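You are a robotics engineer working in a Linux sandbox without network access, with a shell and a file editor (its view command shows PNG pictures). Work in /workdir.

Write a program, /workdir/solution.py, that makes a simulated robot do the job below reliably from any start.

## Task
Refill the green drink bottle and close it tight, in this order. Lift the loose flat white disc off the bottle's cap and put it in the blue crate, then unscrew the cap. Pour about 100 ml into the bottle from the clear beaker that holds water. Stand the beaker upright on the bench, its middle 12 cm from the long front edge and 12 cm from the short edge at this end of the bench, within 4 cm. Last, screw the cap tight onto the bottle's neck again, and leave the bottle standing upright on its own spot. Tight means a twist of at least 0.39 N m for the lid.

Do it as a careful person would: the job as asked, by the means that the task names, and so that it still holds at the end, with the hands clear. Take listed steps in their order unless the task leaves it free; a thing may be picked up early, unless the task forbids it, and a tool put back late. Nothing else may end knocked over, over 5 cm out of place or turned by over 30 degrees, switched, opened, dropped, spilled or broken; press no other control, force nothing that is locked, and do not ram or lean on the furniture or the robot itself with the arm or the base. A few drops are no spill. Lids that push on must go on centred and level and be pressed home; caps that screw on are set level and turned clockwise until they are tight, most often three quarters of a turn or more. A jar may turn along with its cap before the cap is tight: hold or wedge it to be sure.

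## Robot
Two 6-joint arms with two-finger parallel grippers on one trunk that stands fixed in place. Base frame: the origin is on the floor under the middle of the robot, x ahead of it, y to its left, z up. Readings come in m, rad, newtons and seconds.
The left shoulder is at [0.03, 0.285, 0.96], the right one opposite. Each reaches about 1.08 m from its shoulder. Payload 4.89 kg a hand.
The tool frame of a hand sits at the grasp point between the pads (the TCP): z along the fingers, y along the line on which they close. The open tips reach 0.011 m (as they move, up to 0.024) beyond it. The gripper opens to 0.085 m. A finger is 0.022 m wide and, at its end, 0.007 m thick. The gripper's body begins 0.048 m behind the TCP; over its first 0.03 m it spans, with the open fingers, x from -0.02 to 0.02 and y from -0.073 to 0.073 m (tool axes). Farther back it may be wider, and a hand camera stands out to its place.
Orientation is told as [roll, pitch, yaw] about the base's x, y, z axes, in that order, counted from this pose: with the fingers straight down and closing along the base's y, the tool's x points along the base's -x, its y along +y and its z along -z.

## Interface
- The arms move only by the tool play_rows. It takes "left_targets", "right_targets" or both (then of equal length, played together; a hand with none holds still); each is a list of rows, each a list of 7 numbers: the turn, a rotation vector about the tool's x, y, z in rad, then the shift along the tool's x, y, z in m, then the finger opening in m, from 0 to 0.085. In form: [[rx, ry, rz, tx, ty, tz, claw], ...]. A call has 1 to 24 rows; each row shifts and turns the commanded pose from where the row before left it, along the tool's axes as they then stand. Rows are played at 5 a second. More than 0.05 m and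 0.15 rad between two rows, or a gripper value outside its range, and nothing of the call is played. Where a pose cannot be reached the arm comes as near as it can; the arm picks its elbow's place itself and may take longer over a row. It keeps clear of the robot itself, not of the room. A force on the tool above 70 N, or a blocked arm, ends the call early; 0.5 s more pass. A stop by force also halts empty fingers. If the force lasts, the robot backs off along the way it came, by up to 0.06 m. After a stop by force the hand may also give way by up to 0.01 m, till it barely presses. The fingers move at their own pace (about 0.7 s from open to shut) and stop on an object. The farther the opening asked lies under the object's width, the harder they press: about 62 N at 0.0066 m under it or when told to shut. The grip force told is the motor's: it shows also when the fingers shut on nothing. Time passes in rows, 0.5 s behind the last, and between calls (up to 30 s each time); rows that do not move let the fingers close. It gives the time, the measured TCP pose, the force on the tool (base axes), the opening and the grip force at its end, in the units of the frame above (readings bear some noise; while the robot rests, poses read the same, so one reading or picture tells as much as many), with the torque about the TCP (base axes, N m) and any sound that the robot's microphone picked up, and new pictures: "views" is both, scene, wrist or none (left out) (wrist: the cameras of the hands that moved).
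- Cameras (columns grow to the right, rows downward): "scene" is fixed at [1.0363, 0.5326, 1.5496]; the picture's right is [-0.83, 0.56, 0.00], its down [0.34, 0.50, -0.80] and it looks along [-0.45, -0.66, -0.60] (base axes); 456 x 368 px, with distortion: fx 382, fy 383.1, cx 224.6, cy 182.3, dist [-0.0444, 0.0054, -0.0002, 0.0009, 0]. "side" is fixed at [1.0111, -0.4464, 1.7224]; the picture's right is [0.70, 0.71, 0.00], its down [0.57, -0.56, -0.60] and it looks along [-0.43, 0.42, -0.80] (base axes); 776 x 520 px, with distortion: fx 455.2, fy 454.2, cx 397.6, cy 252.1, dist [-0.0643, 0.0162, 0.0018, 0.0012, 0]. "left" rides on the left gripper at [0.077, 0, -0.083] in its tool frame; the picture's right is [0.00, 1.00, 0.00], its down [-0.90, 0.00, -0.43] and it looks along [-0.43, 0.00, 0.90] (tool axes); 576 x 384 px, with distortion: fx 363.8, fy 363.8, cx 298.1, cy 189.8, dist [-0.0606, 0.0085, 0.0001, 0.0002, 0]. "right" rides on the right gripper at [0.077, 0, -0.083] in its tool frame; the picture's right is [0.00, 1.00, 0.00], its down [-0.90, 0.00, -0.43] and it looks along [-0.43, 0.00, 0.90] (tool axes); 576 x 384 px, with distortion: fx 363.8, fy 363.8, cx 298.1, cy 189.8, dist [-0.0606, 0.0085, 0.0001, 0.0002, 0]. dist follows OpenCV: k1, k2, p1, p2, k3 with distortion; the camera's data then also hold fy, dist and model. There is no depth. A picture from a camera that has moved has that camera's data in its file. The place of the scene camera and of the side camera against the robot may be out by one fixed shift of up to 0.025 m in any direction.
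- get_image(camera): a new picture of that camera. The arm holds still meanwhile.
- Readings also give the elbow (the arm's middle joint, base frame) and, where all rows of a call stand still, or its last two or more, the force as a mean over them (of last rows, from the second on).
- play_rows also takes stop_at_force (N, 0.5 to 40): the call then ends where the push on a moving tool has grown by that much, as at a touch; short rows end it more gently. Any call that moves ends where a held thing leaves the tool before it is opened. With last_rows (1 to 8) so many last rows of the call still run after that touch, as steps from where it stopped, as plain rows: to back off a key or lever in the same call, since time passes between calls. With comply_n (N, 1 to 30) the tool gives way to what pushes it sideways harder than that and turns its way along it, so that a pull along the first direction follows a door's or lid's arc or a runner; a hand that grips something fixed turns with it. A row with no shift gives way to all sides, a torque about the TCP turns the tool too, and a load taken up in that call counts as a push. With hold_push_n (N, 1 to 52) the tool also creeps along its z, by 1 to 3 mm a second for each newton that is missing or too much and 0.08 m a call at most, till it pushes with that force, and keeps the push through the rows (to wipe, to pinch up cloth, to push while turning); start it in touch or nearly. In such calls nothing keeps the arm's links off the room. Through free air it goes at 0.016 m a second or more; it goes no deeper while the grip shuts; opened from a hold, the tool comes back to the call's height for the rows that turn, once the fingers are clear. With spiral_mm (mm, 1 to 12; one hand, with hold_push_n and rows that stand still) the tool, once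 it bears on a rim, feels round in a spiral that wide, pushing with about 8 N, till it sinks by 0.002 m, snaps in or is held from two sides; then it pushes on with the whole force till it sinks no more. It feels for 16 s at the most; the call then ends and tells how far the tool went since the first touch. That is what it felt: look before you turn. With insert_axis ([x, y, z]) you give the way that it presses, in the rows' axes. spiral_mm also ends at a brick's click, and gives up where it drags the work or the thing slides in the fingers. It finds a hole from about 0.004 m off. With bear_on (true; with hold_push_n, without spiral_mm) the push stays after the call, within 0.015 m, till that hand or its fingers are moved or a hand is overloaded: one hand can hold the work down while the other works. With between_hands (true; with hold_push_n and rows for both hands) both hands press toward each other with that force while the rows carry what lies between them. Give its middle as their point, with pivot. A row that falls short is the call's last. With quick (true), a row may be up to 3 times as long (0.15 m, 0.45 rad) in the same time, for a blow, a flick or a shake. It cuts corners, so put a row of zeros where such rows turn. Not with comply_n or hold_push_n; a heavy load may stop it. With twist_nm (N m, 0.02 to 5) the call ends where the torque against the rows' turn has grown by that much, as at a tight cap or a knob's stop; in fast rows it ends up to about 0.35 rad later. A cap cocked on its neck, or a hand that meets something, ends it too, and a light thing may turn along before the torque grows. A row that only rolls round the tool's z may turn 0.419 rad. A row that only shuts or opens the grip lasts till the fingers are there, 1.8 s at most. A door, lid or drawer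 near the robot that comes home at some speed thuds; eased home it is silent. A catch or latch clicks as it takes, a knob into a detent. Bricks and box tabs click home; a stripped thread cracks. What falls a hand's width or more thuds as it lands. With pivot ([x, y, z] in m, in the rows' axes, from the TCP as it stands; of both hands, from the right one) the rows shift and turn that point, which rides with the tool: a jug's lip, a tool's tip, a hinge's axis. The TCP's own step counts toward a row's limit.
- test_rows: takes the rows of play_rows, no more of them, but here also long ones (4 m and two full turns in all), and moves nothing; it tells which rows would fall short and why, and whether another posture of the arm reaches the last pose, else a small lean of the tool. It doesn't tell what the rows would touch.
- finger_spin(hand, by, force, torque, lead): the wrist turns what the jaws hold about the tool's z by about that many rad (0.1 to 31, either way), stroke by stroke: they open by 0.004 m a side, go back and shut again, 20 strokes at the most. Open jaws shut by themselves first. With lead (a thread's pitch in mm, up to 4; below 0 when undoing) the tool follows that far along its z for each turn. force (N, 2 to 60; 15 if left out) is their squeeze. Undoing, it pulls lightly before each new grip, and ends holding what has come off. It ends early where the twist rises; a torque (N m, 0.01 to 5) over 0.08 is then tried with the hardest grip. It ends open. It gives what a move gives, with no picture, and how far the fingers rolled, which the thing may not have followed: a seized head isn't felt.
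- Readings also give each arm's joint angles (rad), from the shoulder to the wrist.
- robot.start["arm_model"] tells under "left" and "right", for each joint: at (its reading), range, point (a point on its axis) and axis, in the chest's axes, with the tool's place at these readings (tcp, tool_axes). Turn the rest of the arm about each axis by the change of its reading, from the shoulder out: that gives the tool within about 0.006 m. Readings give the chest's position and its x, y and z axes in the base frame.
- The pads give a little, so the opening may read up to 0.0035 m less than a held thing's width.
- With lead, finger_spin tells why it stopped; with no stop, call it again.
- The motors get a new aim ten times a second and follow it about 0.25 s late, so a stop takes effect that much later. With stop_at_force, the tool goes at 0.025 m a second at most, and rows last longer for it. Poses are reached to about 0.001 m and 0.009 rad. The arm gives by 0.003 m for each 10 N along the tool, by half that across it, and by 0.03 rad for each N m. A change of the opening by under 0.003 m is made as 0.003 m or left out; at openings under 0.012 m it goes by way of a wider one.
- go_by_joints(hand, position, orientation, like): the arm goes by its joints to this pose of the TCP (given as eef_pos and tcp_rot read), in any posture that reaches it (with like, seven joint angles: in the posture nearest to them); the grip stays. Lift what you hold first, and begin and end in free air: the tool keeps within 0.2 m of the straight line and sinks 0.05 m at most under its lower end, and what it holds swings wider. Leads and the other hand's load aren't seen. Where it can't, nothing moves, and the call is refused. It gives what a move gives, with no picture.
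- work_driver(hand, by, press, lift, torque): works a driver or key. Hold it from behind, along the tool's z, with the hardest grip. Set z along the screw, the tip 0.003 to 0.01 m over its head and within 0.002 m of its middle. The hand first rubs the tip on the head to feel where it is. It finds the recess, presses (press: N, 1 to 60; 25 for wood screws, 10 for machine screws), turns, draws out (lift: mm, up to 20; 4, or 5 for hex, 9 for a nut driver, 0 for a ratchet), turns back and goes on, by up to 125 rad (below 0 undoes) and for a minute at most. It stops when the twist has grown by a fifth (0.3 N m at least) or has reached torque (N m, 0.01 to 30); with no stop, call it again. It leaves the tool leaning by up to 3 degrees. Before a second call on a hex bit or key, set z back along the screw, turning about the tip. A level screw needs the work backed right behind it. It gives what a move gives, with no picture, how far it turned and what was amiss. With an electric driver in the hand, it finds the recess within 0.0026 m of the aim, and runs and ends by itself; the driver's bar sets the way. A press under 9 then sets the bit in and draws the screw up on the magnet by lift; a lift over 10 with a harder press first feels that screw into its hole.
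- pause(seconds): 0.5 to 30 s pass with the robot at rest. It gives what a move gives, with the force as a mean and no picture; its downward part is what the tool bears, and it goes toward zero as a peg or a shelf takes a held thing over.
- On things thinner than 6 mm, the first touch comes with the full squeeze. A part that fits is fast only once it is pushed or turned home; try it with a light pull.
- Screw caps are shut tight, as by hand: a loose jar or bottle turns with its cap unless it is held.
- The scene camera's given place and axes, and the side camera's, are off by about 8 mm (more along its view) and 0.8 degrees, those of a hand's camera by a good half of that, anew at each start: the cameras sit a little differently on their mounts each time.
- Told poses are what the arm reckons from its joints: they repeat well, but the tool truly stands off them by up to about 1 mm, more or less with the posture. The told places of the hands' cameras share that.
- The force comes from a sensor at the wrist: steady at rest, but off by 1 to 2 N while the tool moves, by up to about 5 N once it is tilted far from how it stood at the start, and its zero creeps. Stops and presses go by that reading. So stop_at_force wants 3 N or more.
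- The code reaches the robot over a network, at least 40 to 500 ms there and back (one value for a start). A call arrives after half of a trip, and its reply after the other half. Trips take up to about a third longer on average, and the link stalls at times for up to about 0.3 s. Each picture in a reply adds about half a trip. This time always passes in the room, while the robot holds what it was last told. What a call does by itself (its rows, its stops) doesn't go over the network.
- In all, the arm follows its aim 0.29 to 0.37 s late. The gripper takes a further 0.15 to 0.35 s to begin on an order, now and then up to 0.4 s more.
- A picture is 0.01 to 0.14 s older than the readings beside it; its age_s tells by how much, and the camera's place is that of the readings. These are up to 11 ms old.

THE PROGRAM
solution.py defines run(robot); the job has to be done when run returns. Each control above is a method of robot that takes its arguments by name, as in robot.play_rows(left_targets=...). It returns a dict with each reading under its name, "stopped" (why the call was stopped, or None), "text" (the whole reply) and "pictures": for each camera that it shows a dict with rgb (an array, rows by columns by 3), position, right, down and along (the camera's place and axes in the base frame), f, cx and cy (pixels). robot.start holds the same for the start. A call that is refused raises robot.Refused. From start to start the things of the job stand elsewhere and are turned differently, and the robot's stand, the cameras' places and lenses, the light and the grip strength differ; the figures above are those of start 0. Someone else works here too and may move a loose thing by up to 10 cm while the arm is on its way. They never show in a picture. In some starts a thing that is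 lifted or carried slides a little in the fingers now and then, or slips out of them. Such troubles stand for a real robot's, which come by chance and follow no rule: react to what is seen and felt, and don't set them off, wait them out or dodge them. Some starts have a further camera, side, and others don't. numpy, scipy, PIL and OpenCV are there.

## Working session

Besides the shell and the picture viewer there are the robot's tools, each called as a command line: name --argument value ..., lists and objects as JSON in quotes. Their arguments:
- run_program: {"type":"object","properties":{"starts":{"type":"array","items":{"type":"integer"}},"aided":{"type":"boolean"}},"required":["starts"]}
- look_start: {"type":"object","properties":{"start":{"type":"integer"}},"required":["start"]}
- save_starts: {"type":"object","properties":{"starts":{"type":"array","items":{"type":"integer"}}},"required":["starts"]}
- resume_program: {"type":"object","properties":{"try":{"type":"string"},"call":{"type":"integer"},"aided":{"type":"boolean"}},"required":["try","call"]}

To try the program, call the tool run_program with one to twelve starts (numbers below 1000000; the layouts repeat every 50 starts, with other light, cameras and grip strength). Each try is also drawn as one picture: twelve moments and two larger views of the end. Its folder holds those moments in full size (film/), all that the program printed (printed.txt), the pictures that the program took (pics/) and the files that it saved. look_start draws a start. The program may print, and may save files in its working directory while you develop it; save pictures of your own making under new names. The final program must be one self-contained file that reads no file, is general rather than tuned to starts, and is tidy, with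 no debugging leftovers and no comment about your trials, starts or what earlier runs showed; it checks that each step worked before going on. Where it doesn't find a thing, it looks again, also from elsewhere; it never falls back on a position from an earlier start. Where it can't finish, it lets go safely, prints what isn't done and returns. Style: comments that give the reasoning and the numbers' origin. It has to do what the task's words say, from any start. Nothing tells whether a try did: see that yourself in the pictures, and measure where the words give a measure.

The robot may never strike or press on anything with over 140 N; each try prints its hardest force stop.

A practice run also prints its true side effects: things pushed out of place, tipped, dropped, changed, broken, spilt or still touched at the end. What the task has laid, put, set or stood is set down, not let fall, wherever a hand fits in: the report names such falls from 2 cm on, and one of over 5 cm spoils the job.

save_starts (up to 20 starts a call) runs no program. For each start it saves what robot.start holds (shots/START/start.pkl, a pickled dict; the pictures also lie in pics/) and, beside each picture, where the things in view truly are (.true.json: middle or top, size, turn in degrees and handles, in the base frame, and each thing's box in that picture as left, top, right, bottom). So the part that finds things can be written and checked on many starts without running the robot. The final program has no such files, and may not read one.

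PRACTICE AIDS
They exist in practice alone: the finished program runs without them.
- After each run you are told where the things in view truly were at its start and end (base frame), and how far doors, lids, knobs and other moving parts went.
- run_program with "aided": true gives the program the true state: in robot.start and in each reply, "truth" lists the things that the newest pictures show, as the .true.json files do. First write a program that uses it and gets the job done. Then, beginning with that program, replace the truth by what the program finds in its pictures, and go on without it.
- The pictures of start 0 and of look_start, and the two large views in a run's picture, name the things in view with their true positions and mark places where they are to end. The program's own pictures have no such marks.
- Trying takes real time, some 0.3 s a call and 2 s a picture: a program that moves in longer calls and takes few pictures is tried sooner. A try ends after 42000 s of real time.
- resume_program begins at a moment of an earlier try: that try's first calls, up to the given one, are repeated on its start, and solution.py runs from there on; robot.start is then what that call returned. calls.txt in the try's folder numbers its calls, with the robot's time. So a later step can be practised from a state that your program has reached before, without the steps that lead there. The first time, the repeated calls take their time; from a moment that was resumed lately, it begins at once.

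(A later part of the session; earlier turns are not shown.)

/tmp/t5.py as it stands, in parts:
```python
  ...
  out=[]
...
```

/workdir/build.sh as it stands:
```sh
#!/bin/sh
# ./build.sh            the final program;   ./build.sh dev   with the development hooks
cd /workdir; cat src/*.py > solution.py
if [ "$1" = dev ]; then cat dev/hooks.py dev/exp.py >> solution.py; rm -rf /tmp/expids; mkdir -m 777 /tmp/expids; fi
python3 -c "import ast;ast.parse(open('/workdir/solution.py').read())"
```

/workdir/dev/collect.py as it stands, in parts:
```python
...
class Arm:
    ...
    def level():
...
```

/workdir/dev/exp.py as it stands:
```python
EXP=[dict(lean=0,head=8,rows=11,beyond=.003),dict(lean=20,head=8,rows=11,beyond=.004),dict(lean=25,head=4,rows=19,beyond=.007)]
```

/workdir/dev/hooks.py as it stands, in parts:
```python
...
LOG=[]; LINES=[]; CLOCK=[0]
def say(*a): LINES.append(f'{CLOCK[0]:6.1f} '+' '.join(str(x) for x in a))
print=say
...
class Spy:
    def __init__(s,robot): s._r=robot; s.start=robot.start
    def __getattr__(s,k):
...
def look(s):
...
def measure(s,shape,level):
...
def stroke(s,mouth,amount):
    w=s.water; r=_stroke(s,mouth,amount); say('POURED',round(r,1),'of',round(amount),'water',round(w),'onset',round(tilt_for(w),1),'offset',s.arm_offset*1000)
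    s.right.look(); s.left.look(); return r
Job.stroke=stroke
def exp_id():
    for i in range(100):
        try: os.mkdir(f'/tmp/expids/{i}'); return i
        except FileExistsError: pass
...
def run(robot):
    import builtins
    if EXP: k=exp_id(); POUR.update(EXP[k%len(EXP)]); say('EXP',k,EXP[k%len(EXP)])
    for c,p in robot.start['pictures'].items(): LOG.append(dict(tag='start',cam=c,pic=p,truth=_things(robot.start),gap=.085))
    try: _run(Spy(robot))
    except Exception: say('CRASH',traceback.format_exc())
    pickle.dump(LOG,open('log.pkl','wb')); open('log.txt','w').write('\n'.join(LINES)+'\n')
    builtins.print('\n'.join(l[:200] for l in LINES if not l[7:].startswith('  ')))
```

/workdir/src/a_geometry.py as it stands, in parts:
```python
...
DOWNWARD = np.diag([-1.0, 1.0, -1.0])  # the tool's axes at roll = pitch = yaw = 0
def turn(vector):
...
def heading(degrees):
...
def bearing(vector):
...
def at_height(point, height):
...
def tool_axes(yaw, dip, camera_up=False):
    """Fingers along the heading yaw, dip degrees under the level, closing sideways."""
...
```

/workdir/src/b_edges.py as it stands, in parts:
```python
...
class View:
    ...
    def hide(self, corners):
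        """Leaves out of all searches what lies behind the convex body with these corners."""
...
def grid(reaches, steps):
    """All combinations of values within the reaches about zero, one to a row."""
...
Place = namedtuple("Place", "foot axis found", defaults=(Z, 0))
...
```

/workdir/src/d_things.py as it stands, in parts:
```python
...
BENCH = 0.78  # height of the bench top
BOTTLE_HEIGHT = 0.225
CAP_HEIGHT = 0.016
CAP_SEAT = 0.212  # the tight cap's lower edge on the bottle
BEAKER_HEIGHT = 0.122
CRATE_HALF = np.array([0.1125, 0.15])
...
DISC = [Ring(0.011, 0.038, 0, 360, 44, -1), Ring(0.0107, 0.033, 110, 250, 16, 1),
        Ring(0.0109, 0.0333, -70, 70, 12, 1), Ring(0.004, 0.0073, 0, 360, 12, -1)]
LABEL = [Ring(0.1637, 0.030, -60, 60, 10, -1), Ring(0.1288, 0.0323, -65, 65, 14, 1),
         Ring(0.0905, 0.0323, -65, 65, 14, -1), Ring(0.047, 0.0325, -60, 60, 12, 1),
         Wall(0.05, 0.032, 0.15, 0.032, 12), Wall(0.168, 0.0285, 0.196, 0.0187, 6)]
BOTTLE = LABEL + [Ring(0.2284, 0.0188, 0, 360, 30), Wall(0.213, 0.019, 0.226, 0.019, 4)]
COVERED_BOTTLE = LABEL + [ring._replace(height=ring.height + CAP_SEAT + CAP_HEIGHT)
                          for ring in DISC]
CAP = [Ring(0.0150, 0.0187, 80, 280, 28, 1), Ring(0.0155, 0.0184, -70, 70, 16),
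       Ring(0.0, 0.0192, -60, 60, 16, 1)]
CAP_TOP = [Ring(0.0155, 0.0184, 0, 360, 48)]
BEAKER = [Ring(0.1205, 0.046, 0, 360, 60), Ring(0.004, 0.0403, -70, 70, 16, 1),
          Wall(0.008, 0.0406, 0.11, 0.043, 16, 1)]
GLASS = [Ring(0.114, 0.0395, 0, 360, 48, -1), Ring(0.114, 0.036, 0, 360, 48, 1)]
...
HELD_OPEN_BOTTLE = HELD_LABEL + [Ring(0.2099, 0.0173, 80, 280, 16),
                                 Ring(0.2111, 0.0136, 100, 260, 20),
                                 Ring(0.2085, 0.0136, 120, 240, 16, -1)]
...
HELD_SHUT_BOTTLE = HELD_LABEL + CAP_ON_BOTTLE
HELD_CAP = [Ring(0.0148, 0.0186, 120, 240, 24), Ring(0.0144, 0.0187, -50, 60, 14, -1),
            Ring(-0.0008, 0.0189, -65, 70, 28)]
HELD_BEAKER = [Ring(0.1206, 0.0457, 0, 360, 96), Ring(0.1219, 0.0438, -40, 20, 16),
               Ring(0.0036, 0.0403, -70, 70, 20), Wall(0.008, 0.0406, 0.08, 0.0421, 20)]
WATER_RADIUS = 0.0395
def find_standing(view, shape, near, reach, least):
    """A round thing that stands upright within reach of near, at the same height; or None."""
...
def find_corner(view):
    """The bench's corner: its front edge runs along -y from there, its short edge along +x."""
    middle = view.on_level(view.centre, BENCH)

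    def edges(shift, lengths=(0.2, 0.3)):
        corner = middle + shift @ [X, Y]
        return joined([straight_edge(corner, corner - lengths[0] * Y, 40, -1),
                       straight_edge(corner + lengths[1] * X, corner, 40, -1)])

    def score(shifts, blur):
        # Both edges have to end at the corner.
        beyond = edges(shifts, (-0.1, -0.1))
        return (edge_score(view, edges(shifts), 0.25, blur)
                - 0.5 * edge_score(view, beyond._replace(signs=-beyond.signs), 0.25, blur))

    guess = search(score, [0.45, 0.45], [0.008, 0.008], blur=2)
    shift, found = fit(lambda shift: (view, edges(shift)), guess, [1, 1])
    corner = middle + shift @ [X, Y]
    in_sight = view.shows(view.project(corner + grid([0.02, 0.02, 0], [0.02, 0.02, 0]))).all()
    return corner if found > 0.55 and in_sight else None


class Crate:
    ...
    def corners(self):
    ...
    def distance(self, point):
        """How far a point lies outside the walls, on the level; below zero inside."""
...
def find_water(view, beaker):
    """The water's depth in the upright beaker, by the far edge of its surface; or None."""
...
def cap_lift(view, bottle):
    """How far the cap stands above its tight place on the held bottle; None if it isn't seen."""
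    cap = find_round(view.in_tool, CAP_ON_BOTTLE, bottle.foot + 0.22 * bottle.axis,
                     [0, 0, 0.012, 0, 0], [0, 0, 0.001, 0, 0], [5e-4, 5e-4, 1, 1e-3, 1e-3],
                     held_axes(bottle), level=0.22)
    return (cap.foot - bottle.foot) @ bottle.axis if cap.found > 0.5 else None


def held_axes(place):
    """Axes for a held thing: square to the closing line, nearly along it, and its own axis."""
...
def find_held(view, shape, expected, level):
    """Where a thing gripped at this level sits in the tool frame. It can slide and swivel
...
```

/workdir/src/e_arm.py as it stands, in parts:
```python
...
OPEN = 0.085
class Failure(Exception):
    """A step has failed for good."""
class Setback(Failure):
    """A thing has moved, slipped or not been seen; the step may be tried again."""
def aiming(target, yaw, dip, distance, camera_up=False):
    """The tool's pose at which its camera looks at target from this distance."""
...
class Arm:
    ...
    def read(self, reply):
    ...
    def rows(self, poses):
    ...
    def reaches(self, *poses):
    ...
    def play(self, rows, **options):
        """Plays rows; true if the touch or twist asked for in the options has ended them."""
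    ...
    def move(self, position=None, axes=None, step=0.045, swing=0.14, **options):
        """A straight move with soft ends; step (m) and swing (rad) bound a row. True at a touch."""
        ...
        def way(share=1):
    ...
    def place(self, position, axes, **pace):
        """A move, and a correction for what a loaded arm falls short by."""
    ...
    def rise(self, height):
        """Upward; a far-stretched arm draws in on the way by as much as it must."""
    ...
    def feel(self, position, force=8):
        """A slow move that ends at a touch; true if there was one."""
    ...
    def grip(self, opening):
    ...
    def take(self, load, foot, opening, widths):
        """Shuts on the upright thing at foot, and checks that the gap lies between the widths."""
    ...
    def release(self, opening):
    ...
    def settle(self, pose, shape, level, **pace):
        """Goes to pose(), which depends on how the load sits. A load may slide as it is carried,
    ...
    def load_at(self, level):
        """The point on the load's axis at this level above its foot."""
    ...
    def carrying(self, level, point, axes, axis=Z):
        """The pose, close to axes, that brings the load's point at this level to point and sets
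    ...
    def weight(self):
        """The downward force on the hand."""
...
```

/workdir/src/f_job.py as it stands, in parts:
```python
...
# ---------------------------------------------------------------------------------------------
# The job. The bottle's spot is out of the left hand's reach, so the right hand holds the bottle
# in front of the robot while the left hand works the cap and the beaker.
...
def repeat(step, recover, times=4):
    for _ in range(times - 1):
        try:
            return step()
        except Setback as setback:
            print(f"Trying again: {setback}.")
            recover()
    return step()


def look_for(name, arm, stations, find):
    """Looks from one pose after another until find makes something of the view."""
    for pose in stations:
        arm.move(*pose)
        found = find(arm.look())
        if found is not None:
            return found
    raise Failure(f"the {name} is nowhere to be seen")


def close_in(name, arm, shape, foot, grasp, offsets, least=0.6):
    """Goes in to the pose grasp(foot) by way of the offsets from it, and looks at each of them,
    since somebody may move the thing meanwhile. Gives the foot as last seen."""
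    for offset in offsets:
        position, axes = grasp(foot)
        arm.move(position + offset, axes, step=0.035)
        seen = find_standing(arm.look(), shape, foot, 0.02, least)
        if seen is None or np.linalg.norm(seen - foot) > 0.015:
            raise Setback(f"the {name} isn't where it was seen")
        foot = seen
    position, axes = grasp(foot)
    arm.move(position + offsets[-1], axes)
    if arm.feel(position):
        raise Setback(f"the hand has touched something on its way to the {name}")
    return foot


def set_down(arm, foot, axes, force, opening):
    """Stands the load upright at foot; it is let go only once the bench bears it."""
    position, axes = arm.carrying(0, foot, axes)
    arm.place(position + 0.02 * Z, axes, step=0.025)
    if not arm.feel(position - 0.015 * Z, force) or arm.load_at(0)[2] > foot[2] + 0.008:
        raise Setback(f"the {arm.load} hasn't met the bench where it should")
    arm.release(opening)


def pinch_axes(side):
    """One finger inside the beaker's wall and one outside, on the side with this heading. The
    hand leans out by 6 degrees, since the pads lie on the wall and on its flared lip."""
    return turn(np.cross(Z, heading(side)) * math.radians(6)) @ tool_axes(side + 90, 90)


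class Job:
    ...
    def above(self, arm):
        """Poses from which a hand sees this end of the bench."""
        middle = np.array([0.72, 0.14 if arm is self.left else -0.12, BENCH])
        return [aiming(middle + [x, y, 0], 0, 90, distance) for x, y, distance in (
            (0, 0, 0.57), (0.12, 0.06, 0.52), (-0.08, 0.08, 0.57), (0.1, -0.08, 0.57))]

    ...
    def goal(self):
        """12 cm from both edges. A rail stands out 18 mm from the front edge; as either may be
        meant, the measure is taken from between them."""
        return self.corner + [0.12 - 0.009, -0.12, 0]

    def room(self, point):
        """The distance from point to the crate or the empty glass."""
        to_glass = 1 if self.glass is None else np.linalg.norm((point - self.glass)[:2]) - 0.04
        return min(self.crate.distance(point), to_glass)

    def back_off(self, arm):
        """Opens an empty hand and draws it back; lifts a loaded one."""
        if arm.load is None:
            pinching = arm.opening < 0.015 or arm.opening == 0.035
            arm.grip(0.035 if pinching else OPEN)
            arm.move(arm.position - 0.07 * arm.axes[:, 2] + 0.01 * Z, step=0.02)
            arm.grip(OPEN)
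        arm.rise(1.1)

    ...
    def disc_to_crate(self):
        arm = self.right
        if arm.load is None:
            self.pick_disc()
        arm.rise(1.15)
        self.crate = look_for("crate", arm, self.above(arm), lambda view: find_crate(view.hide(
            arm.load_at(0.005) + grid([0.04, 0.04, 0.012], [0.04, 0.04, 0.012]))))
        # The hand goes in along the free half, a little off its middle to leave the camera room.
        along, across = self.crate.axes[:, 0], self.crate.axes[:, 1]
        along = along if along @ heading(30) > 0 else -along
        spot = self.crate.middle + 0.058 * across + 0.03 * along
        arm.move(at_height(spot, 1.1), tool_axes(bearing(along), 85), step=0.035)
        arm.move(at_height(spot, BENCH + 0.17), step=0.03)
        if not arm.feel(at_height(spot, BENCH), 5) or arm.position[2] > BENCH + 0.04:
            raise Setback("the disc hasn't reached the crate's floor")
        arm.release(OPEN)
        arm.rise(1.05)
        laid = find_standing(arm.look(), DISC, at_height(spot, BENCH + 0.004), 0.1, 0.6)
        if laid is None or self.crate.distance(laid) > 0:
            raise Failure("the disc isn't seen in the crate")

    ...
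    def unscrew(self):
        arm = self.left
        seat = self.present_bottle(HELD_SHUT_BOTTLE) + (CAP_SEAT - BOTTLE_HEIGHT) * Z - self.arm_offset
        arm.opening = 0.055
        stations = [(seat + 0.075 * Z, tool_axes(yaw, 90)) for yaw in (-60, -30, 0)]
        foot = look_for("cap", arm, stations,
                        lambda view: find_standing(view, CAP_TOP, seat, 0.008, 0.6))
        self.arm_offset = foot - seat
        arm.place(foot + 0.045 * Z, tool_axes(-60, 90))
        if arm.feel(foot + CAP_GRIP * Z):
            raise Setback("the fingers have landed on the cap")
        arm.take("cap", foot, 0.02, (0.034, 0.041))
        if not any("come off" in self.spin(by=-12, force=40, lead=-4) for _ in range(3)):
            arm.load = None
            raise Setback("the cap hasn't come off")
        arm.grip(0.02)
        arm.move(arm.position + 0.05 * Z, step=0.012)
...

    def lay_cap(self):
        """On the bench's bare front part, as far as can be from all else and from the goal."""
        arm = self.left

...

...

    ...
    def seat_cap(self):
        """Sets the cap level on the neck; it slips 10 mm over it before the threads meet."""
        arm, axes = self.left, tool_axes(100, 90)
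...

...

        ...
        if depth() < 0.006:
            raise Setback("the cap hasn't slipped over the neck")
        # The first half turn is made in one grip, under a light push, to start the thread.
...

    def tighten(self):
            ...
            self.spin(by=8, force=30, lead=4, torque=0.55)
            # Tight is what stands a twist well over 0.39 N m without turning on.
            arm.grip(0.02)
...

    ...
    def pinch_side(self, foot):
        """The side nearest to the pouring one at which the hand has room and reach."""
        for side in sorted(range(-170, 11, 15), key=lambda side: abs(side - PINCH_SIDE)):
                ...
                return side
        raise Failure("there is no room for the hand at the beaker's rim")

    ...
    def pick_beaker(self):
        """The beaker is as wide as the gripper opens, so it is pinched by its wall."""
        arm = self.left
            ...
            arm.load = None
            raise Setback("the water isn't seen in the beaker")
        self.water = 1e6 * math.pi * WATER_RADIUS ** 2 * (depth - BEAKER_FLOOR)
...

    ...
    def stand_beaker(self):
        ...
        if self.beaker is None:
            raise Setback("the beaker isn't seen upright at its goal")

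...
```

```bash
cd /workdir && python3 - <<'E'
p='src/d_things.py'; s=open(p).read()
s=s.replace('''bottle.foot + 0.22 * bottle.axis,
                     [0, 0, 0.012, 0, 0], [0, 0, 0.001, 0, 0], [5e-4, 5e-4, 1, 1e-3, 1e-3],
                     held_axes(bottle), level=0.22)''','''bottle.foot + 0.226 * bottle.axis,
                     [0, 0, 0.006, 0, 0], [0, 0, 0.001, 0, 0], [5e-4, 5e-4, 1, 1e-3, 1e-3],
                     held_axes(bottle), level=0.22)''')
open(p,'w').write(s)
E
python3 /tmp/t5.py
cat > src/f_pour.py <<'E'


# ---------------------------------------------------------------------------------------------
# Pouring. A degree of tilt frees about 10 ml, so the amount is set by the tilt and then checked
# on the wrist's scale. A slow trickle clings to the wall, so the stroke runs ahead of the level.
# ---------------------------------------------------------------------------------------------

AMOUNT = 100  # ml
NEWTONS_PER_ML = 0.00981
BEAKER_FLOOR = 0.004
LIP_RADIUS = 0.046
LIP_FLARE = 0.003  # the lip stands out from the wall by this much
NECK_RADIUS = 0.015
POUR_LEAN = 25  # degrees by which the bottle turns its mouth to the stream
POUR_HEAD = 4  # degrees past the tilt at which the water reaches the lip: a brisk stream
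POUR_RATE = 5.5  # ml in a row, which the neck swallows
POUR_TRIM = 0
LIP_BEYOND = 0.007  # the lip stands past the mouth's middle, as the stream bends back under it
LIP_CLEAR = 0.003  # between the beaker's wall and the neck's rim


def volume_at(tilt):
    """The ml that the beaker keeps at this tilt (degrees), summed over slices across it."""
    offsets = np.linspace(-WATER_RADIUS, WATER_RADIUS, 201)
    depths = BEAKER_HEIGHT - BEAKER_FLOOR - (offsets + WATER_RADIUS) * math.tan(math.radians(tilt))
    widths = 2 * np.sqrt(np.maximum(WATER_RADIUS ** 2 - offsets ** 2, 0))
    return 1e6 * (np.maximum(depths, 0) * widths).sum() * (offsets[1] - offsets[0])


def tilt_for(volume):
    """The tilt at which this many ml reach the lip."""
    tilts = np.linspace(88, 0, 177)
    return np.interp(volume, [volume_at(tilt) for tilt in tilts], tilts)
E
rm src/f_job.py; cat > src/g_job.py <<'E'


# ---------------------------------------------------------------------------------------------
# The job. The bottle's spot is out of the left hand's reach, so the right hand holds the bottle
# in front of the robot while the left hand works the cap and the beaker.
# ---------------------------------------------------------------------------------------------

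MOUTH = np.array([0.58, 0.10, 1.15])  # both hands reach it, and the bottle clears the crate
BOTTLE_YAW, BOTTLE_DIP = 35, 18  # from the right shoulder outward, the wrist above the crate
BOTTLE_AXES = tool_axes(BOTTLE_YAW, BOTTLE_DIP, camera_up=True)
BOTTLE_GRIP = 0.142  # on the label, just under the shoulder
CAP_GRIP = 0.022  # the TCP above the cap's lower edge: the fingertips end level with it
CAP_WIDTHS = (0.034, 0.041)
AROUND_CAP, AROUND_WALL = 0.055, 0.035  # openings that leave 8 and 15 mm on either side
PINCH_SIDE = -50  # the left hand pours square to the right one, so that they don't meet
PINCH_LEVEL = 0.11
LEFT_REST = np.array([0.45, 0.30, 1.22]), tool_axes(0, 90)
RIGHT_REST = np.array([0.54, -0.22, 1.08])
BY_MOUTH = 0.04 * heading(BOTTLE_YAW + 90) - 0.1 * heading(BOTTLE_YAW)  # a way round the beaker


def look_for(name, arm, stations, find):
    """Looks from one pose after another until find makes something of the view."""
    for pose in stations:
        arm.move(*pose)
        found = find(arm.look())
        if found is not None:
            return found
    raise Failure(f"the {name} is nowhere to be seen")


def close_in(name, arm, shape, foot, grasp, offsets, least=0.6):
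    """Goes in to the pose grasp(foot) by way of the offsets from it, and looks at each of them,
    since somebody may move the thing meanwhile. Gives the foot as last seen."""
    for offset in offsets:
        position, axes = grasp(foot)
        arm.move(position + offset, axes, step=0.035)
        seen = find_standing(arm.look(), shape, foot, 0.02, least)
        if seen is None or np.linalg.norm(seen - foot) > 0.015:
            raise Setback(f"the {name} isn't where it was seen")
        foot = seen
    position, axes = grasp(foot)
    arm.move(position + offsets[-1], axes)
    if arm.feel(position):
        raise Setback(f"the hand has touched something on its way to the {name}")
    return foot


def set_down(arm, foot, axes, force, opening):
    """Stands the load upright at foot; it is let go only once the bench bears it."""
    position, axes = arm.carrying(0, foot, axes)
    arm.place(position + 0.02 * Z, axes, step=0.025)
    if not arm.feel(position - 0.015 * Z, force) or arm.load_at(0)[2] > foot[2] + 0.008:
        raise Setback(f"the {arm.load} hasn't met the bench where it should")
    arm.release(opening)


def back_off(arm):
    """Opens an empty hand and draws it back; lifts a loaded one."""
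    if arm.load is None:
        # Fingers that straddle the beaker's wall mustn't open wide before they are out of it.
        arm.grip(AROUND_WALL if arm.opening < 0.015 or arm.opening == AROUND_WALL else OPEN)
        arm.move(arm.position - 0.07 * arm.axes[:, 2] + 0.01 * Z, step=0.02)
        arm.grip(OPEN)
    arm.rise(1.1)


def repeat(step, arm, times=4):
    """Takes a step of this arm up again after a setback."""
    for _ in range(times - 1):
        try:
            return step()
        except Setback as setback:
            print(f"Trying again: {setback}.")
            back_off(arm)
    return step()


def pinch_axes(side):
    """One finger inside the beaker's wall and one outside, on the side with this heading. The
    hand leans out by 6 degrees, since the pads lie on the wall and on its flared lip."""
    return turn(np.cross(Z, heading(side)) * math.radians(6)) @ tool_axes(side + 90, 90)


def pinch(foot, side):
    """The pose for that pinch on the beaker at foot."""
    return foot + 0.0412 * heading(side) + (BEAKER_HEIGHT - 0.006) * Z, pinch_axes(side)


def leaning(degrees):
    """The turn that leans an upright thing towards the side from which the beaker pours."""
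    return turn(np.cross(Z, heading(PINCH_SIDE)) * math.radians(degrees))


class Job:
    def __init__(self, robot):
        self.robot = robot
        self.left, self.right = Arm(robot, "left"), Arm(robot, "right")
        self.corner = self.crate = self.glass = None
        self.bottle = self.beaker = self.cap = None  # their feet, as last seen standing
        self.shape = HELD_SHUT_BOTTLE  # what the held bottle looks like at present
        self.water, self.poured = None, 0  # ml in the beaker, and in the bottle

    # ----- the bench

    def above(self, arm):
        """Poses from which a hand sees this end of the bench."""
        middle = np.array([0.72, 0.14 if arm is self.left else -0.12, BENCH])
        return [aiming(middle + [x, y, 0], 0, 90, distance) for x, y, distance in (
            (0, 0, 0.57), (-0.08, 0.08, 0.57), (0.12, 0.06, 0.52), (0.1, -0.08, 0.57))]

    def bare(self, view):
        return view.hide(self.crate.corners())

    def survey(self):
        self.crate = look_for("crate", self.right, self.above(self.right), find_crate)
        self.right.move([0.5, -0.3, 1.25])
        self.corner = look_for("bench's corner", self.left, self.above(self.left),
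                               lambda view: find_corner(self.bare(view)))
        self.locate_beaker()
        self.left.move(*LEFT_REST)

    def locate_beaker(self):
        def find(view):
            middle = self.corner + [0.25, -0.25, 0]
            glass = find_standing(self.bare(view), GLASS, middle, 0.25, 0.75)
            self.glass = self.glass if glass is None else glass
            return find_standing(view, BEAKER, middle, 0.25, 0.55)

        self.beaker = look_for("beaker", self.left, self.above(self.left), find)

    def goal(self):
        """12 cm from both edges. A rail stands out 18 mm from the front edge; as either may be
        meant, the measure is taken from between them."""
        return self.corner + [0.12 - 0.009, -0.12, 0]

    def room(self, point):
        """The distance from point to the crate or the empty glass."""
        to_glass = 1 if self.glass is None else np.linalg.norm((point - self.glass)[:2]) - 0.04
        return min(self.crate.distance(point), to_glass)

    # ----- the disc

    def pick_disc(self):
        arm = self.right

        def find(view):
            ahead = at_height(view.position, BENCH) + 0.3 * X
            covered = find_standing(view, COVERED_BOTTLE, ahead, 0.3, 0.6)
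            if covered is not None:
                self.bottle = covered
                on_cap = find_standing(view, DISC, covered + CAP_TOP_LEVEL * Z, 0.03, 0.75)
                if on_cap is not None:
                    return on_cap
            if self.bottle is not None:  # it may have slipped and lie on the bench
                return find_standing(view, DISC, self.bottle - 0.1 * X, 0.3, 0.75)

        stations = [aiming(np.array([x, y, 0.9]), 10, 75, 0.45)
                    for x, y in ((0.84, -0.1), (0.76, -0.13), (0.86, 0), (0.86, -0.2))]
        foot = look_for("disc", arm, stations, find)
        # A slanted hand reaches the far bottle; on the bench the tips have to stay above the top.
        dip, short = (62, 0.003) if foot[2] > BENCH + 0.1 else (80, 0.0115)
        axes = tool_axes(22, dip)
        foot = close_in("disc", arm, DISC, foot,
                        lambda foot: (foot + 0.0055 * Z - short * axes[:, 2], axes),
                        [0.02 * Z - 0.1 * axes[:, 2], -0.04 * axes[:, 2]], least=0.7)
        arm.take("disc", foot, 0.071, (0.072, 0.079))  # 3 mm under its width: a light grip
        arm.move(arm.position + 0.05 * Z, step=0.015)
        arm.rise(1.1)

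    def lay_disc(self):
        """The hand goes in along the free half, a little off its middle to leave the camera room."""
        arm = self.right
        along, across = self.crate.axes[:, 0], self.crate.axes[:, 1]
        along = along if along @ heading(30) > 0 else -along
        spot = self.crate.middle + 0.058 * across + 0.03 * along
        arm.move(at_height(spot, 1.1), tool_axes(bearing(along), 85), step=0.035)
        arm.move(at_height(spot, BENCH + 0.17), step=0.03)
        if not arm.feel(spot, 5) or arm.position[2] > BENCH + 0.04:
            raise Setback("the disc hasn't reached the crate's floor")
        arm.release(OPEN)
        arm.rise(1.05)

    def disc_to_crate(self):
        arm = self.right
        if arm.load is None:
            self.pick_disc()

        def crate_past_disc(view):
            box = grid([0.04, 0.04, 0.012], [0.04, 0.04, 0.012])
            return find_crate(view.hide(arm.load_at(0.005) + box), self.crate)

        def disc_in_crate(view):
            self.crate = find_crate(view, self.crate) or self.crate
            return find_standing(view, DISC, self.crate.middle + 0.004 * Z, 0.2, 0.6)

        # The disc fills the picture's lower half, so the camera aims short of the crate.
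        stations = [aiming(self.crate.middle + [x, y, 0], 0, 80, 0.57)
                    for x, y in ((-0.08, 0), (-0.04, -0.08), (-0.04, 0.08))]
        self.crate = look_for("crate", arm, stations, crate_past_disc)
        self.lay_disc()
        if self.crate.distance(look_for("disc", arm, self.above(arm), disc_in_crate)) > 0:
            raise Setback("the disc lies beside the crate")

    # ----- the bottle

    def pick_bottle(self):
        arm, along = self.right, BOTTLE_AXES[:, 2]
        station = np.array([0.65, -0.25, 1.15])
        if arm.axes[2, 0] < 0.5:
            # The wrist turns over, so that the camera rides on top and sees the bottle's neck.
            arm.move([0.6, -0.3, 1.2])
            arm.read(self.robot.go_by_joints(
                hand="right", position=station.tolist(), like=[0.1, 0.4, 0, 1.8, 0.6, -1.2, 0],
                orientation=Rotation.from_matrix(BOTTLE_AXES @ DOWNWARD).as_euler("xyz").tolist()))
        stations = [(station + shift, BOTTLE_AXES)
                    for shift in (0, [-0.04, 0.1, 0], [0.06, -0.06, -0.03], [-0.1, -0.05, 0])]
        foot = look_for("bottle", arm, stations,
                        lambda view: find_standing(view, BOTTLE, self.bottle, 0.25, 0.65))
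        self.bottle = close_in("bottle", arm, BOTTLE, foot,
                               lambda foot: (foot + BOTTLE_GRIP * Z - 0.006 * along, BOTTLE_AXES),
                               [0.03 * Z - 0.13 * along, 0.01 * Z - 0.06 * along])
        arm.grip(0.065)
        # The thin wall gives; this opening presses with about 45 N, which the cap's twist needs.
        arm.take("bottle", self.bottle, 0.047, (0.05, 0.066))
        arm.move(arm.position + 0.15 * Z, step=0.02)

    def parked(self):
        return self.right.position[1] < RIGHT_REST[1] + 0.03

    def present_bottle(self, lean=0):
        """Brings the bottle's mouth to its place, leaning by so many degrees; gives that place."""
        arm, tip = self.right, leaning(lean)
        if arm.load is None:
            raise Failure("the bottle has been lost on the way")

        def pose():
            return arm.carrying(BOTTLE_HEIGHT, MOUTH, tip @ BOTTLE_AXES, tip @ Z)

        if self.parked():
            position, axes = pose()
            arm.move(position + BY_MOUTH, axes, step=0.03, swing=0.08)
        arm.settle(pose, self.shape, BOTTLE_GRIP, step=0.025, swing=0.06)
        return arm.load_at(BOTTLE_HEIGHT)

    def park_bottle(self):
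        """Out of the left hand's way."""
        if not self.parked():
            self.right.move(self.right.position + BY_MOUTH, step=0.025)
            self.right.move(RIGHT_REST, BOTTLE_AXES, step=0.03, swing=0.08)

    def stand_bottle(self):
        arm, along = self.right, BOTTLE_AXES[:, 2]
        if arm.load is not None:
            arm.move(*arm.carrying(0, self.bottle + 0.15 * Z, BOTTLE_AXES), step=0.03, swing=0.08)
            arm.settle(lambda: arm.carrying(0, self.bottle + 0.035 * Z, BOTTLE_AXES),
                       self.shape, BOTTLE_GRIP, step=0.025)
            set_down(arm, self.bottle, BOTTLE_AXES, 4, OPEN)
            arm.move(arm.position - 0.06 * along + 0.01 * Z, step=0.015)
        stations = [(self.bottle + height * Z - back * along, BOTTLE_AXES)
                    for height, back in ((0.19, 0.14), (0.25, 0.22))]
        look_for("upright bottle on its spot", arm, stations,
                 lambda view: find_standing(view, LABEL, self.bottle, 0.02, 0.6))
        arm.move(*stations[-1])

    # ----- the cap

    def spin(self, **how):
        return self.left.read(self.robot.finger_spin(hand="left", **how))["stopped"] or ""

    def unscrew(self):
        arm = self.left
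        seat = self.present_bottle() + (CAP_SEAT - BOTTLE_HEIGHT) * Z
        lift = cap_lift(self.right.look(), self.right.held)  # more than zero at a second attempt
        seat += (lift or 0) * Z
        arm.opening = AROUND_CAP
        stations = [(seat + 0.075 * Z, tool_axes(yaw, 90)) for yaw in (-60, -30, 0)]
        foot = look_for("cap", arm, stations,
                        lambda view: find_standing(view, CAP_TOP, seat, 0.008, 0.6))
        arm.place(foot + 0.045 * Z, tool_axes(-60, 90))
        if arm.feel(foot + CAP_GRIP * Z):
            raise Setback("the fingers have landed on the cap")
        arm.take("cap", foot, 0.02, CAP_WIDTHS)
        arm.load = None  # it is no load while it is on its thread
        if not any("come off" in self.spin(by=-12, force=40, lead=-4) for _ in range(3)):
            raise Setback("the cap hasn't come off")
        arm.take("cap", arm.position - CAP_GRIP * Z, 0.02, CAP_WIDTHS)
        arm.move(arm.position + 0.05 * Z, step=0.012)
        self.shape = HELD_OPEN_BOTTLE

    def lay_cap(self):
        """On the bench's bare front part, as far as can be from all else and from the goal."""
        arm, axes = self.left, tool_axes(40, 90)

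        def room(point):
            inside = min(point[0] - self.corner[0], self.corner[1] - point[1])
            return min(self.room(point), inside, *(np.linalg.norm(point - other) - 0.06
                                                   for other in (self.beaker, self.goal())))

        self.park_bottle()
        if arm.load is None:
            return  # it has slipped out, and is looked for when it is needed
        spots = self.corner + [0.16, -0.16, 0] + grid([0.16, 0.16, 0], [0.01, 0.01, 0])
        self.cap = max((spot for spot in spots if spot[0] < 0.84), key=room)
        arm.move(at_height(self.cap, 1.1), axes, step=0.035)
        arm.settle(lambda: arm.carrying(0, self.cap + 0.06 * Z, axes), HELD_CAP, CAP_HEIGHT / 2,
                   step=0.035)
        set_down(arm, self.cap, axes, 4, AROUND_CAP)
        arm.rise(1.0)

    def pick_cap(self):
        arm, axes = self.left, tool_axes(0, 90)
        self.park_bottle()
        arm.rise(1.05)
        arm.opening = AROUND_CAP
        near = self.goal() if self.cap is None else self.cap
        foot = look_for("cap", arm, [(at_height(near, 1.05), axes)] + self.above(arm),
                        lambda view: find_standing(self.bare(view), CAP, near, 0.25, 0.8))
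        self.cap = close_in("cap", arm, CAP, foot, lambda foot: (foot + CAP_GRIP * Z, axes),
                            [0.16 * Z, 0.05 * Z], least=0.7)
        arm.take("cap", self.cap, 0.02, CAP_WIDTHS)
        arm.move(arm.position + 0.2 * Z, step=0.03)

    def seat_cap(self):
        """Sets the cap level on the neck; it slips 10 mm over it before the threads meet."""
        arm, axes = self.left, tool_axes(100, 90)
        if arm.load is None:
            self.pick_cap()
        if self.parked():
            arm.move(MOUTH + [0.06, 0.08, 0.05], tool_axes(40, 90), step=0.035)
        else:
            arm.rise(MOUTH[2] + 0.06)
        arm.move(MOUTH + 0.06 * Z, axes)
        mouth = self.present_bottle()
        arm.settle(lambda: arm.carrying(0, mouth + 0.012 * Z, axes), HELD_CAP, CAP_HEIGHT / 2,
                   step=0.015)
        arm.place(*arm.carrying(0, mouth + 0.004 * Z, axes))

        def over_neck():
            return (mouth - arm.load_at(0))[2] > 0.006

        arm.feel(arm.position - 0.02 * Z, 4)
        if not over_neck():
            arm.play(arm.rows([(arm.position, arm.axes)] * 4), hold_push_n=8, spiral_mm=4)
        if not over_neck():
            raise Setback("the cap hasn't slipped over the neck")
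        # The first 160 degrees are turned in one grip, under a light push, to start the thread.
        # A cap that binds so early is cocked, and is turned back.
        axes = arm.axes
        if arm.play([[0, 0, 0.175, 0, 0, 0, arm.opening]] * 16, hold_push_n=6, twist_nm=0.15):
            arm.move(axes=axes)
            raise Setback("the cap binds on the neck")
        arm.load, self.shape = None, HELD_SHUT_BOTTLE

    def tighten(self):
        arm = self.left

        def tight():
            """Tight is what stands a twist well over 0.39 N m without turning on."""
            self.spin(by=8, force=30, lead=4, torque=0.55)
            arm.grip(0.02)
            return arm.play([[0, 0, 0.02, 0, 0, 0, arm.opening]] * 10, twist_nm=0.5)

        is_tight = any(tight() for _ in range(3))
        arm.grip(AROUND_CAP)
        arm.move(arm.position + 0.04 * Z)
        arm.move(*LEFT_REST)
        self.right.measure(self.shape, BOTTLE_GRIP)
        lift = cap_lift(self.right.look(), self.right.held)
        if not is_tight or lift is None or lift > 0.0025:
            raise Failure("the cap doesn't sit tight")

    # ----- the beaker

    def pinch_side(self, foot):
        """The side nearest to the pouring one at which the hand has room and reach."""
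        for side in sorted(range(-170, 11, 15), key=lambda side: abs(side - PINCH_SIDE)):
            position, axes = pinch(foot, side)
            if self.room(foot + 0.06 * heading(side)) > 0.035 and self.left.reaches(
                    (position + 0.14 * Z, axes), (position, axes)):
                return side
        raise Failure("there is no room for the hand at the beaker's rim")

    def pick_beaker(self):
        """The beaker is as wide as the gripper opens, so it is pinched by its wall."""
        arm = self.left
        self.park_bottle()
        arm.opening = OPEN
        self.locate_beaker()
        side = self.pinch_side(self.beaker)
        arm.opening = AROUND_WALL
        self.beaker = close_in("beaker", arm, BEAKER, self.beaker, lambda foot: pinch(foot, side),
                               [0.13 * Z, 0.05 * Z], least=0.55)
        arm.grip(0.012)
        arm.take("beaker", self.beaker, 0, (0.003, 0.011))
        view = arm.look()
        held = find_held(view, HELD_BEAKER, arm.held, PINCH_LEVEL)
        depth = find_water(view, Place(arm.position + arm.axes @ held.foot, arm.axes @ held.axis))
        if held.found < 0.5 or depth is None:
            arm.load = None
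            raise Setback("the water isn't seen in the beaker")
        self.water = 1e6 * math.pi * WATER_RADIUS ** 2 * (depth - BEAKER_FLOOR)
        arm.move(arm.position + 0.14 * Z, step=0.015)

    def tilted(self, tilt, lip):
        """The left hand's pose with the beaker at this tilt and its rim's lowest point at lip."""
        tip, side = leaning(-tilt), heading(PINCH_SIDE)
        return self.left.carrying(BEAKER_HEIGHT, lip + LIP_RADIUS * tip @ side,
                                  tip @ pinch_axes(PINCH_SIDE), tip @ Z)

    def over_mouth(self, mouth, tilt, clear=None):
        """The pouring pose at this tilt: as low as it can be with the wall clear of the neck."""
        clear = LIP_CLEAR if clear is None else clear
        angle = math.radians(tilt + POUR_LEAN)
        height = (clear - LIP_FLARE + (NECK_RADIUS + LIP_BEYOND) * math.cos(angle)) / math.sin(angle)
        lip = max(height, 0.001) * Z - LIP_BEYOND * heading(PINCH_SIDE)
        return self.tilted(tilt, mouth + leaning(POUR_LEAN) @ lip)

    def stroke(self, mouth, amount):
        """Pours about so many ml in one go; gives what the right wrist has felt arrive."""
        arm = self.left
        first, last = tilt_for(self.water), tilt_for(self.water - amount)
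        arm.settle(lambda: self.over_mouth(mouth, first - 9, 0.012), HELD_BEAKER, PINCH_LEVEL,
                   step=0.008, swing=0.05)
        arm.place(*self.over_mouth(mouth, first - 5), step=0.006, swing=0.04)
        before = self.right.weight()
        flow = np.linspace(first, last + POUR_TRIM, 1 + round(amount / POUR_RATE)) + POUR_HEAD
        # A quick turn back cuts the stream; the lip stays over the mouth for the last drops.
        tilts = [(first - 5 + flow[0]) / 2, *flow, *(flow[-1] - np.array([8, 15, 19, 21]))]
        arm.play(arm.rows([self.over_mouth(mouth, tilt) for tilt in tilts]))
        return (self.right.weight() - before) / NEWTONS_PER_ML

    def pour(self):
        arm, side = self.left, heading(PINCH_SIDE)
        if arm.load is None:
            self.pick_beaker()
        beside = MOUTH + 0.09 * side - 0.08 * Z
        arm.move(*self.tilted(0, beside), step=0.025, swing=0.1)
        arm.settle(lambda: self.tilted(25, MOUTH + 0.07 * side + 0.025 * Z), HELD_BEAKER,
                   PINCH_LEVEL, step=0.02, swing=0.06)
        mouth = self.present_bottle(POUR_LEAN)
        arm.move(*self.tilted(32, mouth + 0.02 * side + 0.04 * Z), step=0.012, swing=0.05)
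        for _ in range(3):
            if self.poured < 0.8 * AMOUNT:
                poured = self.stroke(mouth, AMOUNT - self.poured)
                self.poured, self.water = self.poured + poured, self.water - poured
        arm.move(*self.tilted(32, mouth + 0.02 * side + 0.045 * Z), step=0.012, swing=0.06)
        arm.move(*self.tilted(25, mouth + 0.07 * side + 0.03 * Z), step=0.015, swing=0.06)
        self.park_bottle()
        arm.move(*self.tilted(0, beside), step=0.02, swing=0.06)
        if abs(self.poured - AMOUNT) > 0.25 * AMOUNT:
            print(f"Not as asked: the bottle has got {self.poured:.0f} ml.")

    def stand_beaker(self):
        arm, goal = self.left, self.goal()
        self.park_bottle()
        if arm.load is None:
            self.pick_beaker()
        axes = pinch_axes(self.pinch_side(goal))
        arm.move(*arm.carrying(0, goal + 0.15 * Z, axes), step=0.025, swing=0.1)
        arm.settle(lambda: arm.carrying(0, goal + 0.035 * Z, axes), HELD_BEAKER, PINCH_LEVEL,
                   step=0.025)
        set_down(arm, goal, axes, 3, AROUND_WALL)
        arm.move(arm.position + 0.06 * Z, step=0.02)
        stood = find_standing(arm.look(), BEAKER, goal, 0.02, 0.5)
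        if stood is None:
            raise Setback("the beaker isn't seen upright at its goal")
        self.beaker = stood

    # ----- all of it

    def steps(self):
        """What is to be done, in order: its words, and the parts with the arm that does each."""
        left, right = self.left, self.right
        return [("put the disc in the crate", [(self.survey, left), (self.disc_to_crate, right)]),
                ("unscrew the cap", [(self.pick_bottle, right), (self.unscrew, left),
                                     (self.lay_cap, left)]),
                ("pour the water", [(self.pour, left)]),
                ("stand the beaker at its goal", [(self.stand_beaker, left)]),
                ("screw the cap tight", [(self.seat_cap, left), (self.tighten, left)]),
                ("stand the bottle on its spot", [(self.stand_bottle, right)])]

    def let_go(self):
        """After a failure: each hand sets its load down where that is safe, and draws back."""
        put_down = {"disc": self.lay_disc, "bottle": self.stand_bottle, "cap": self.lay_cap,
                    "beaker": self.stand_beaker}
        for arm in (self.left, self.right):
            try:
                back_off(arm)
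                if arm.load is not None:
                    put_down[arm.load]()
                if arm is self.left:
                    arm.rise(1.1)
                    arm.move(*LEFT_REST)
            except (Failure, self.robot.Refused) as failure:
                print(f"While letting go: {failure}.")


def run(robot):
    job = Job(robot)
    to_do = job.steps()
    try:
        while to_do:
            for step, arm in to_do[0][1]:
                repeat(step, arm)
            to_do.pop(0)
    except (Failure, robot.Refused) as failure:
        print(f"Stopped: {failure}.")
        print("Not done: " + "; ".join(words for words, _ in to_do) + ".")
        job.let_go()
E
python3 - <<'E'
p='/workdir/src/d_things.py'; s=open(p).read()
s=s.replace("BEAKER_HEIGHT = 0.122","CAP_TOP_LEVEL = CAP_SEAT + CAP_HEIGHT\nBEAKER_HEIGHT = 0.122")
s=s.replace('''COVERED_BOTTLE = LABEL + [ring._replace(height=ring.height + CAP_SEAT + CAP_HEIGHT)
                          for ring in DISC]''','''COVERED_BOTTLE = LABEL + [ring._replace(height=ring.height + CAP_TOP_LEVEL) for ring in DISC]''')
open(p,'w').write(s)
p='/workdir/dev/hooks.py'; s=open(p).read()
s=s.replace("POUR.update(","globals().update(").replace(",'offset',s.arm_offset*1000","")
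s=s.replace("def __init__(s,robot): s._r=robot; s.start=robot.start","def __init__(s,robot): s._r=robot; s.start=robot.start; s.Refused=robot.Refused")
s=s.replace("def exp_id():","""_cl=cap_lift
def cap_lift(*a):
    r=_cl(*a); say('   cap_lift',r and round(r*1000,1)); return r
_fc=find_crate
def find_crate(*a):
    r=_fc(*a); t=[t for t in LOG[-1]['truth'] if t['name']=='sample crate']
    say('   crate',LOG[-1]['tag'],r and ((r.middle-t[0]['centre'])[:2]*1000 if t else r.middle*1000),r and round(bearing(r.axes[:,0])),t and t[0]['yaw']); return r
_fk=find_corner
def find_corner(*a):
    r=_fk(*a); say('   corner',None if r is None else r*1000); return r
def exp_id():""")
open(p,'w').write(s)
E
echo "EXP=[]" > dev/exp.py; ./build.sh dev; python3 -c "import solution"
```

```text
bottle work,bottle over home -0.1/0.5 -0.1/0.5 -0.0/-0.5 -0.2/0.5 -0.0/-0.5 -0.0/0.5 -0.1/0.5 -0.2/-0.5 -0.2/-0.5 -0.4/0.6 0.0/0.5 -0.1/0.5 0.1/0.5 0.1/0.5 0.1/0.5 0.0/0.5 0.1/0.5 0.1/-0.5 0.1/0.6 -0.3/0.5 -0.2/0.5 0.2/1.2 0.1/0.5 0.2/-0.5 0.0/0.5 -0.4/0.5
cap started None/1.5 None/11.5 7.1/12.5 0.2/0.5 1.1/0.5 -0.4/1.5 0.2/-0.5 None/2.3 -0.4/0.5 5.9/11.5 0.3/0.5 None/11.5
tighten 0.2/-0.5
[(np.float64(0.71), None), (np.float64(0.69), None), (np.float64(0.78), None), (np.float64(0.86), None), (np.float64(0.8), None), (np.float64(0.73), None), (np.float64(0.81), None), (np.float64(0.66), None), (np.float64(0.72), None), (np.float64(0.62), None), (np.float64(0.64), None), (np.float64(0.69), None), (np.float64(0.6), None), (np.float64(0.79), None), (np.float64(0.76), None)]
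```

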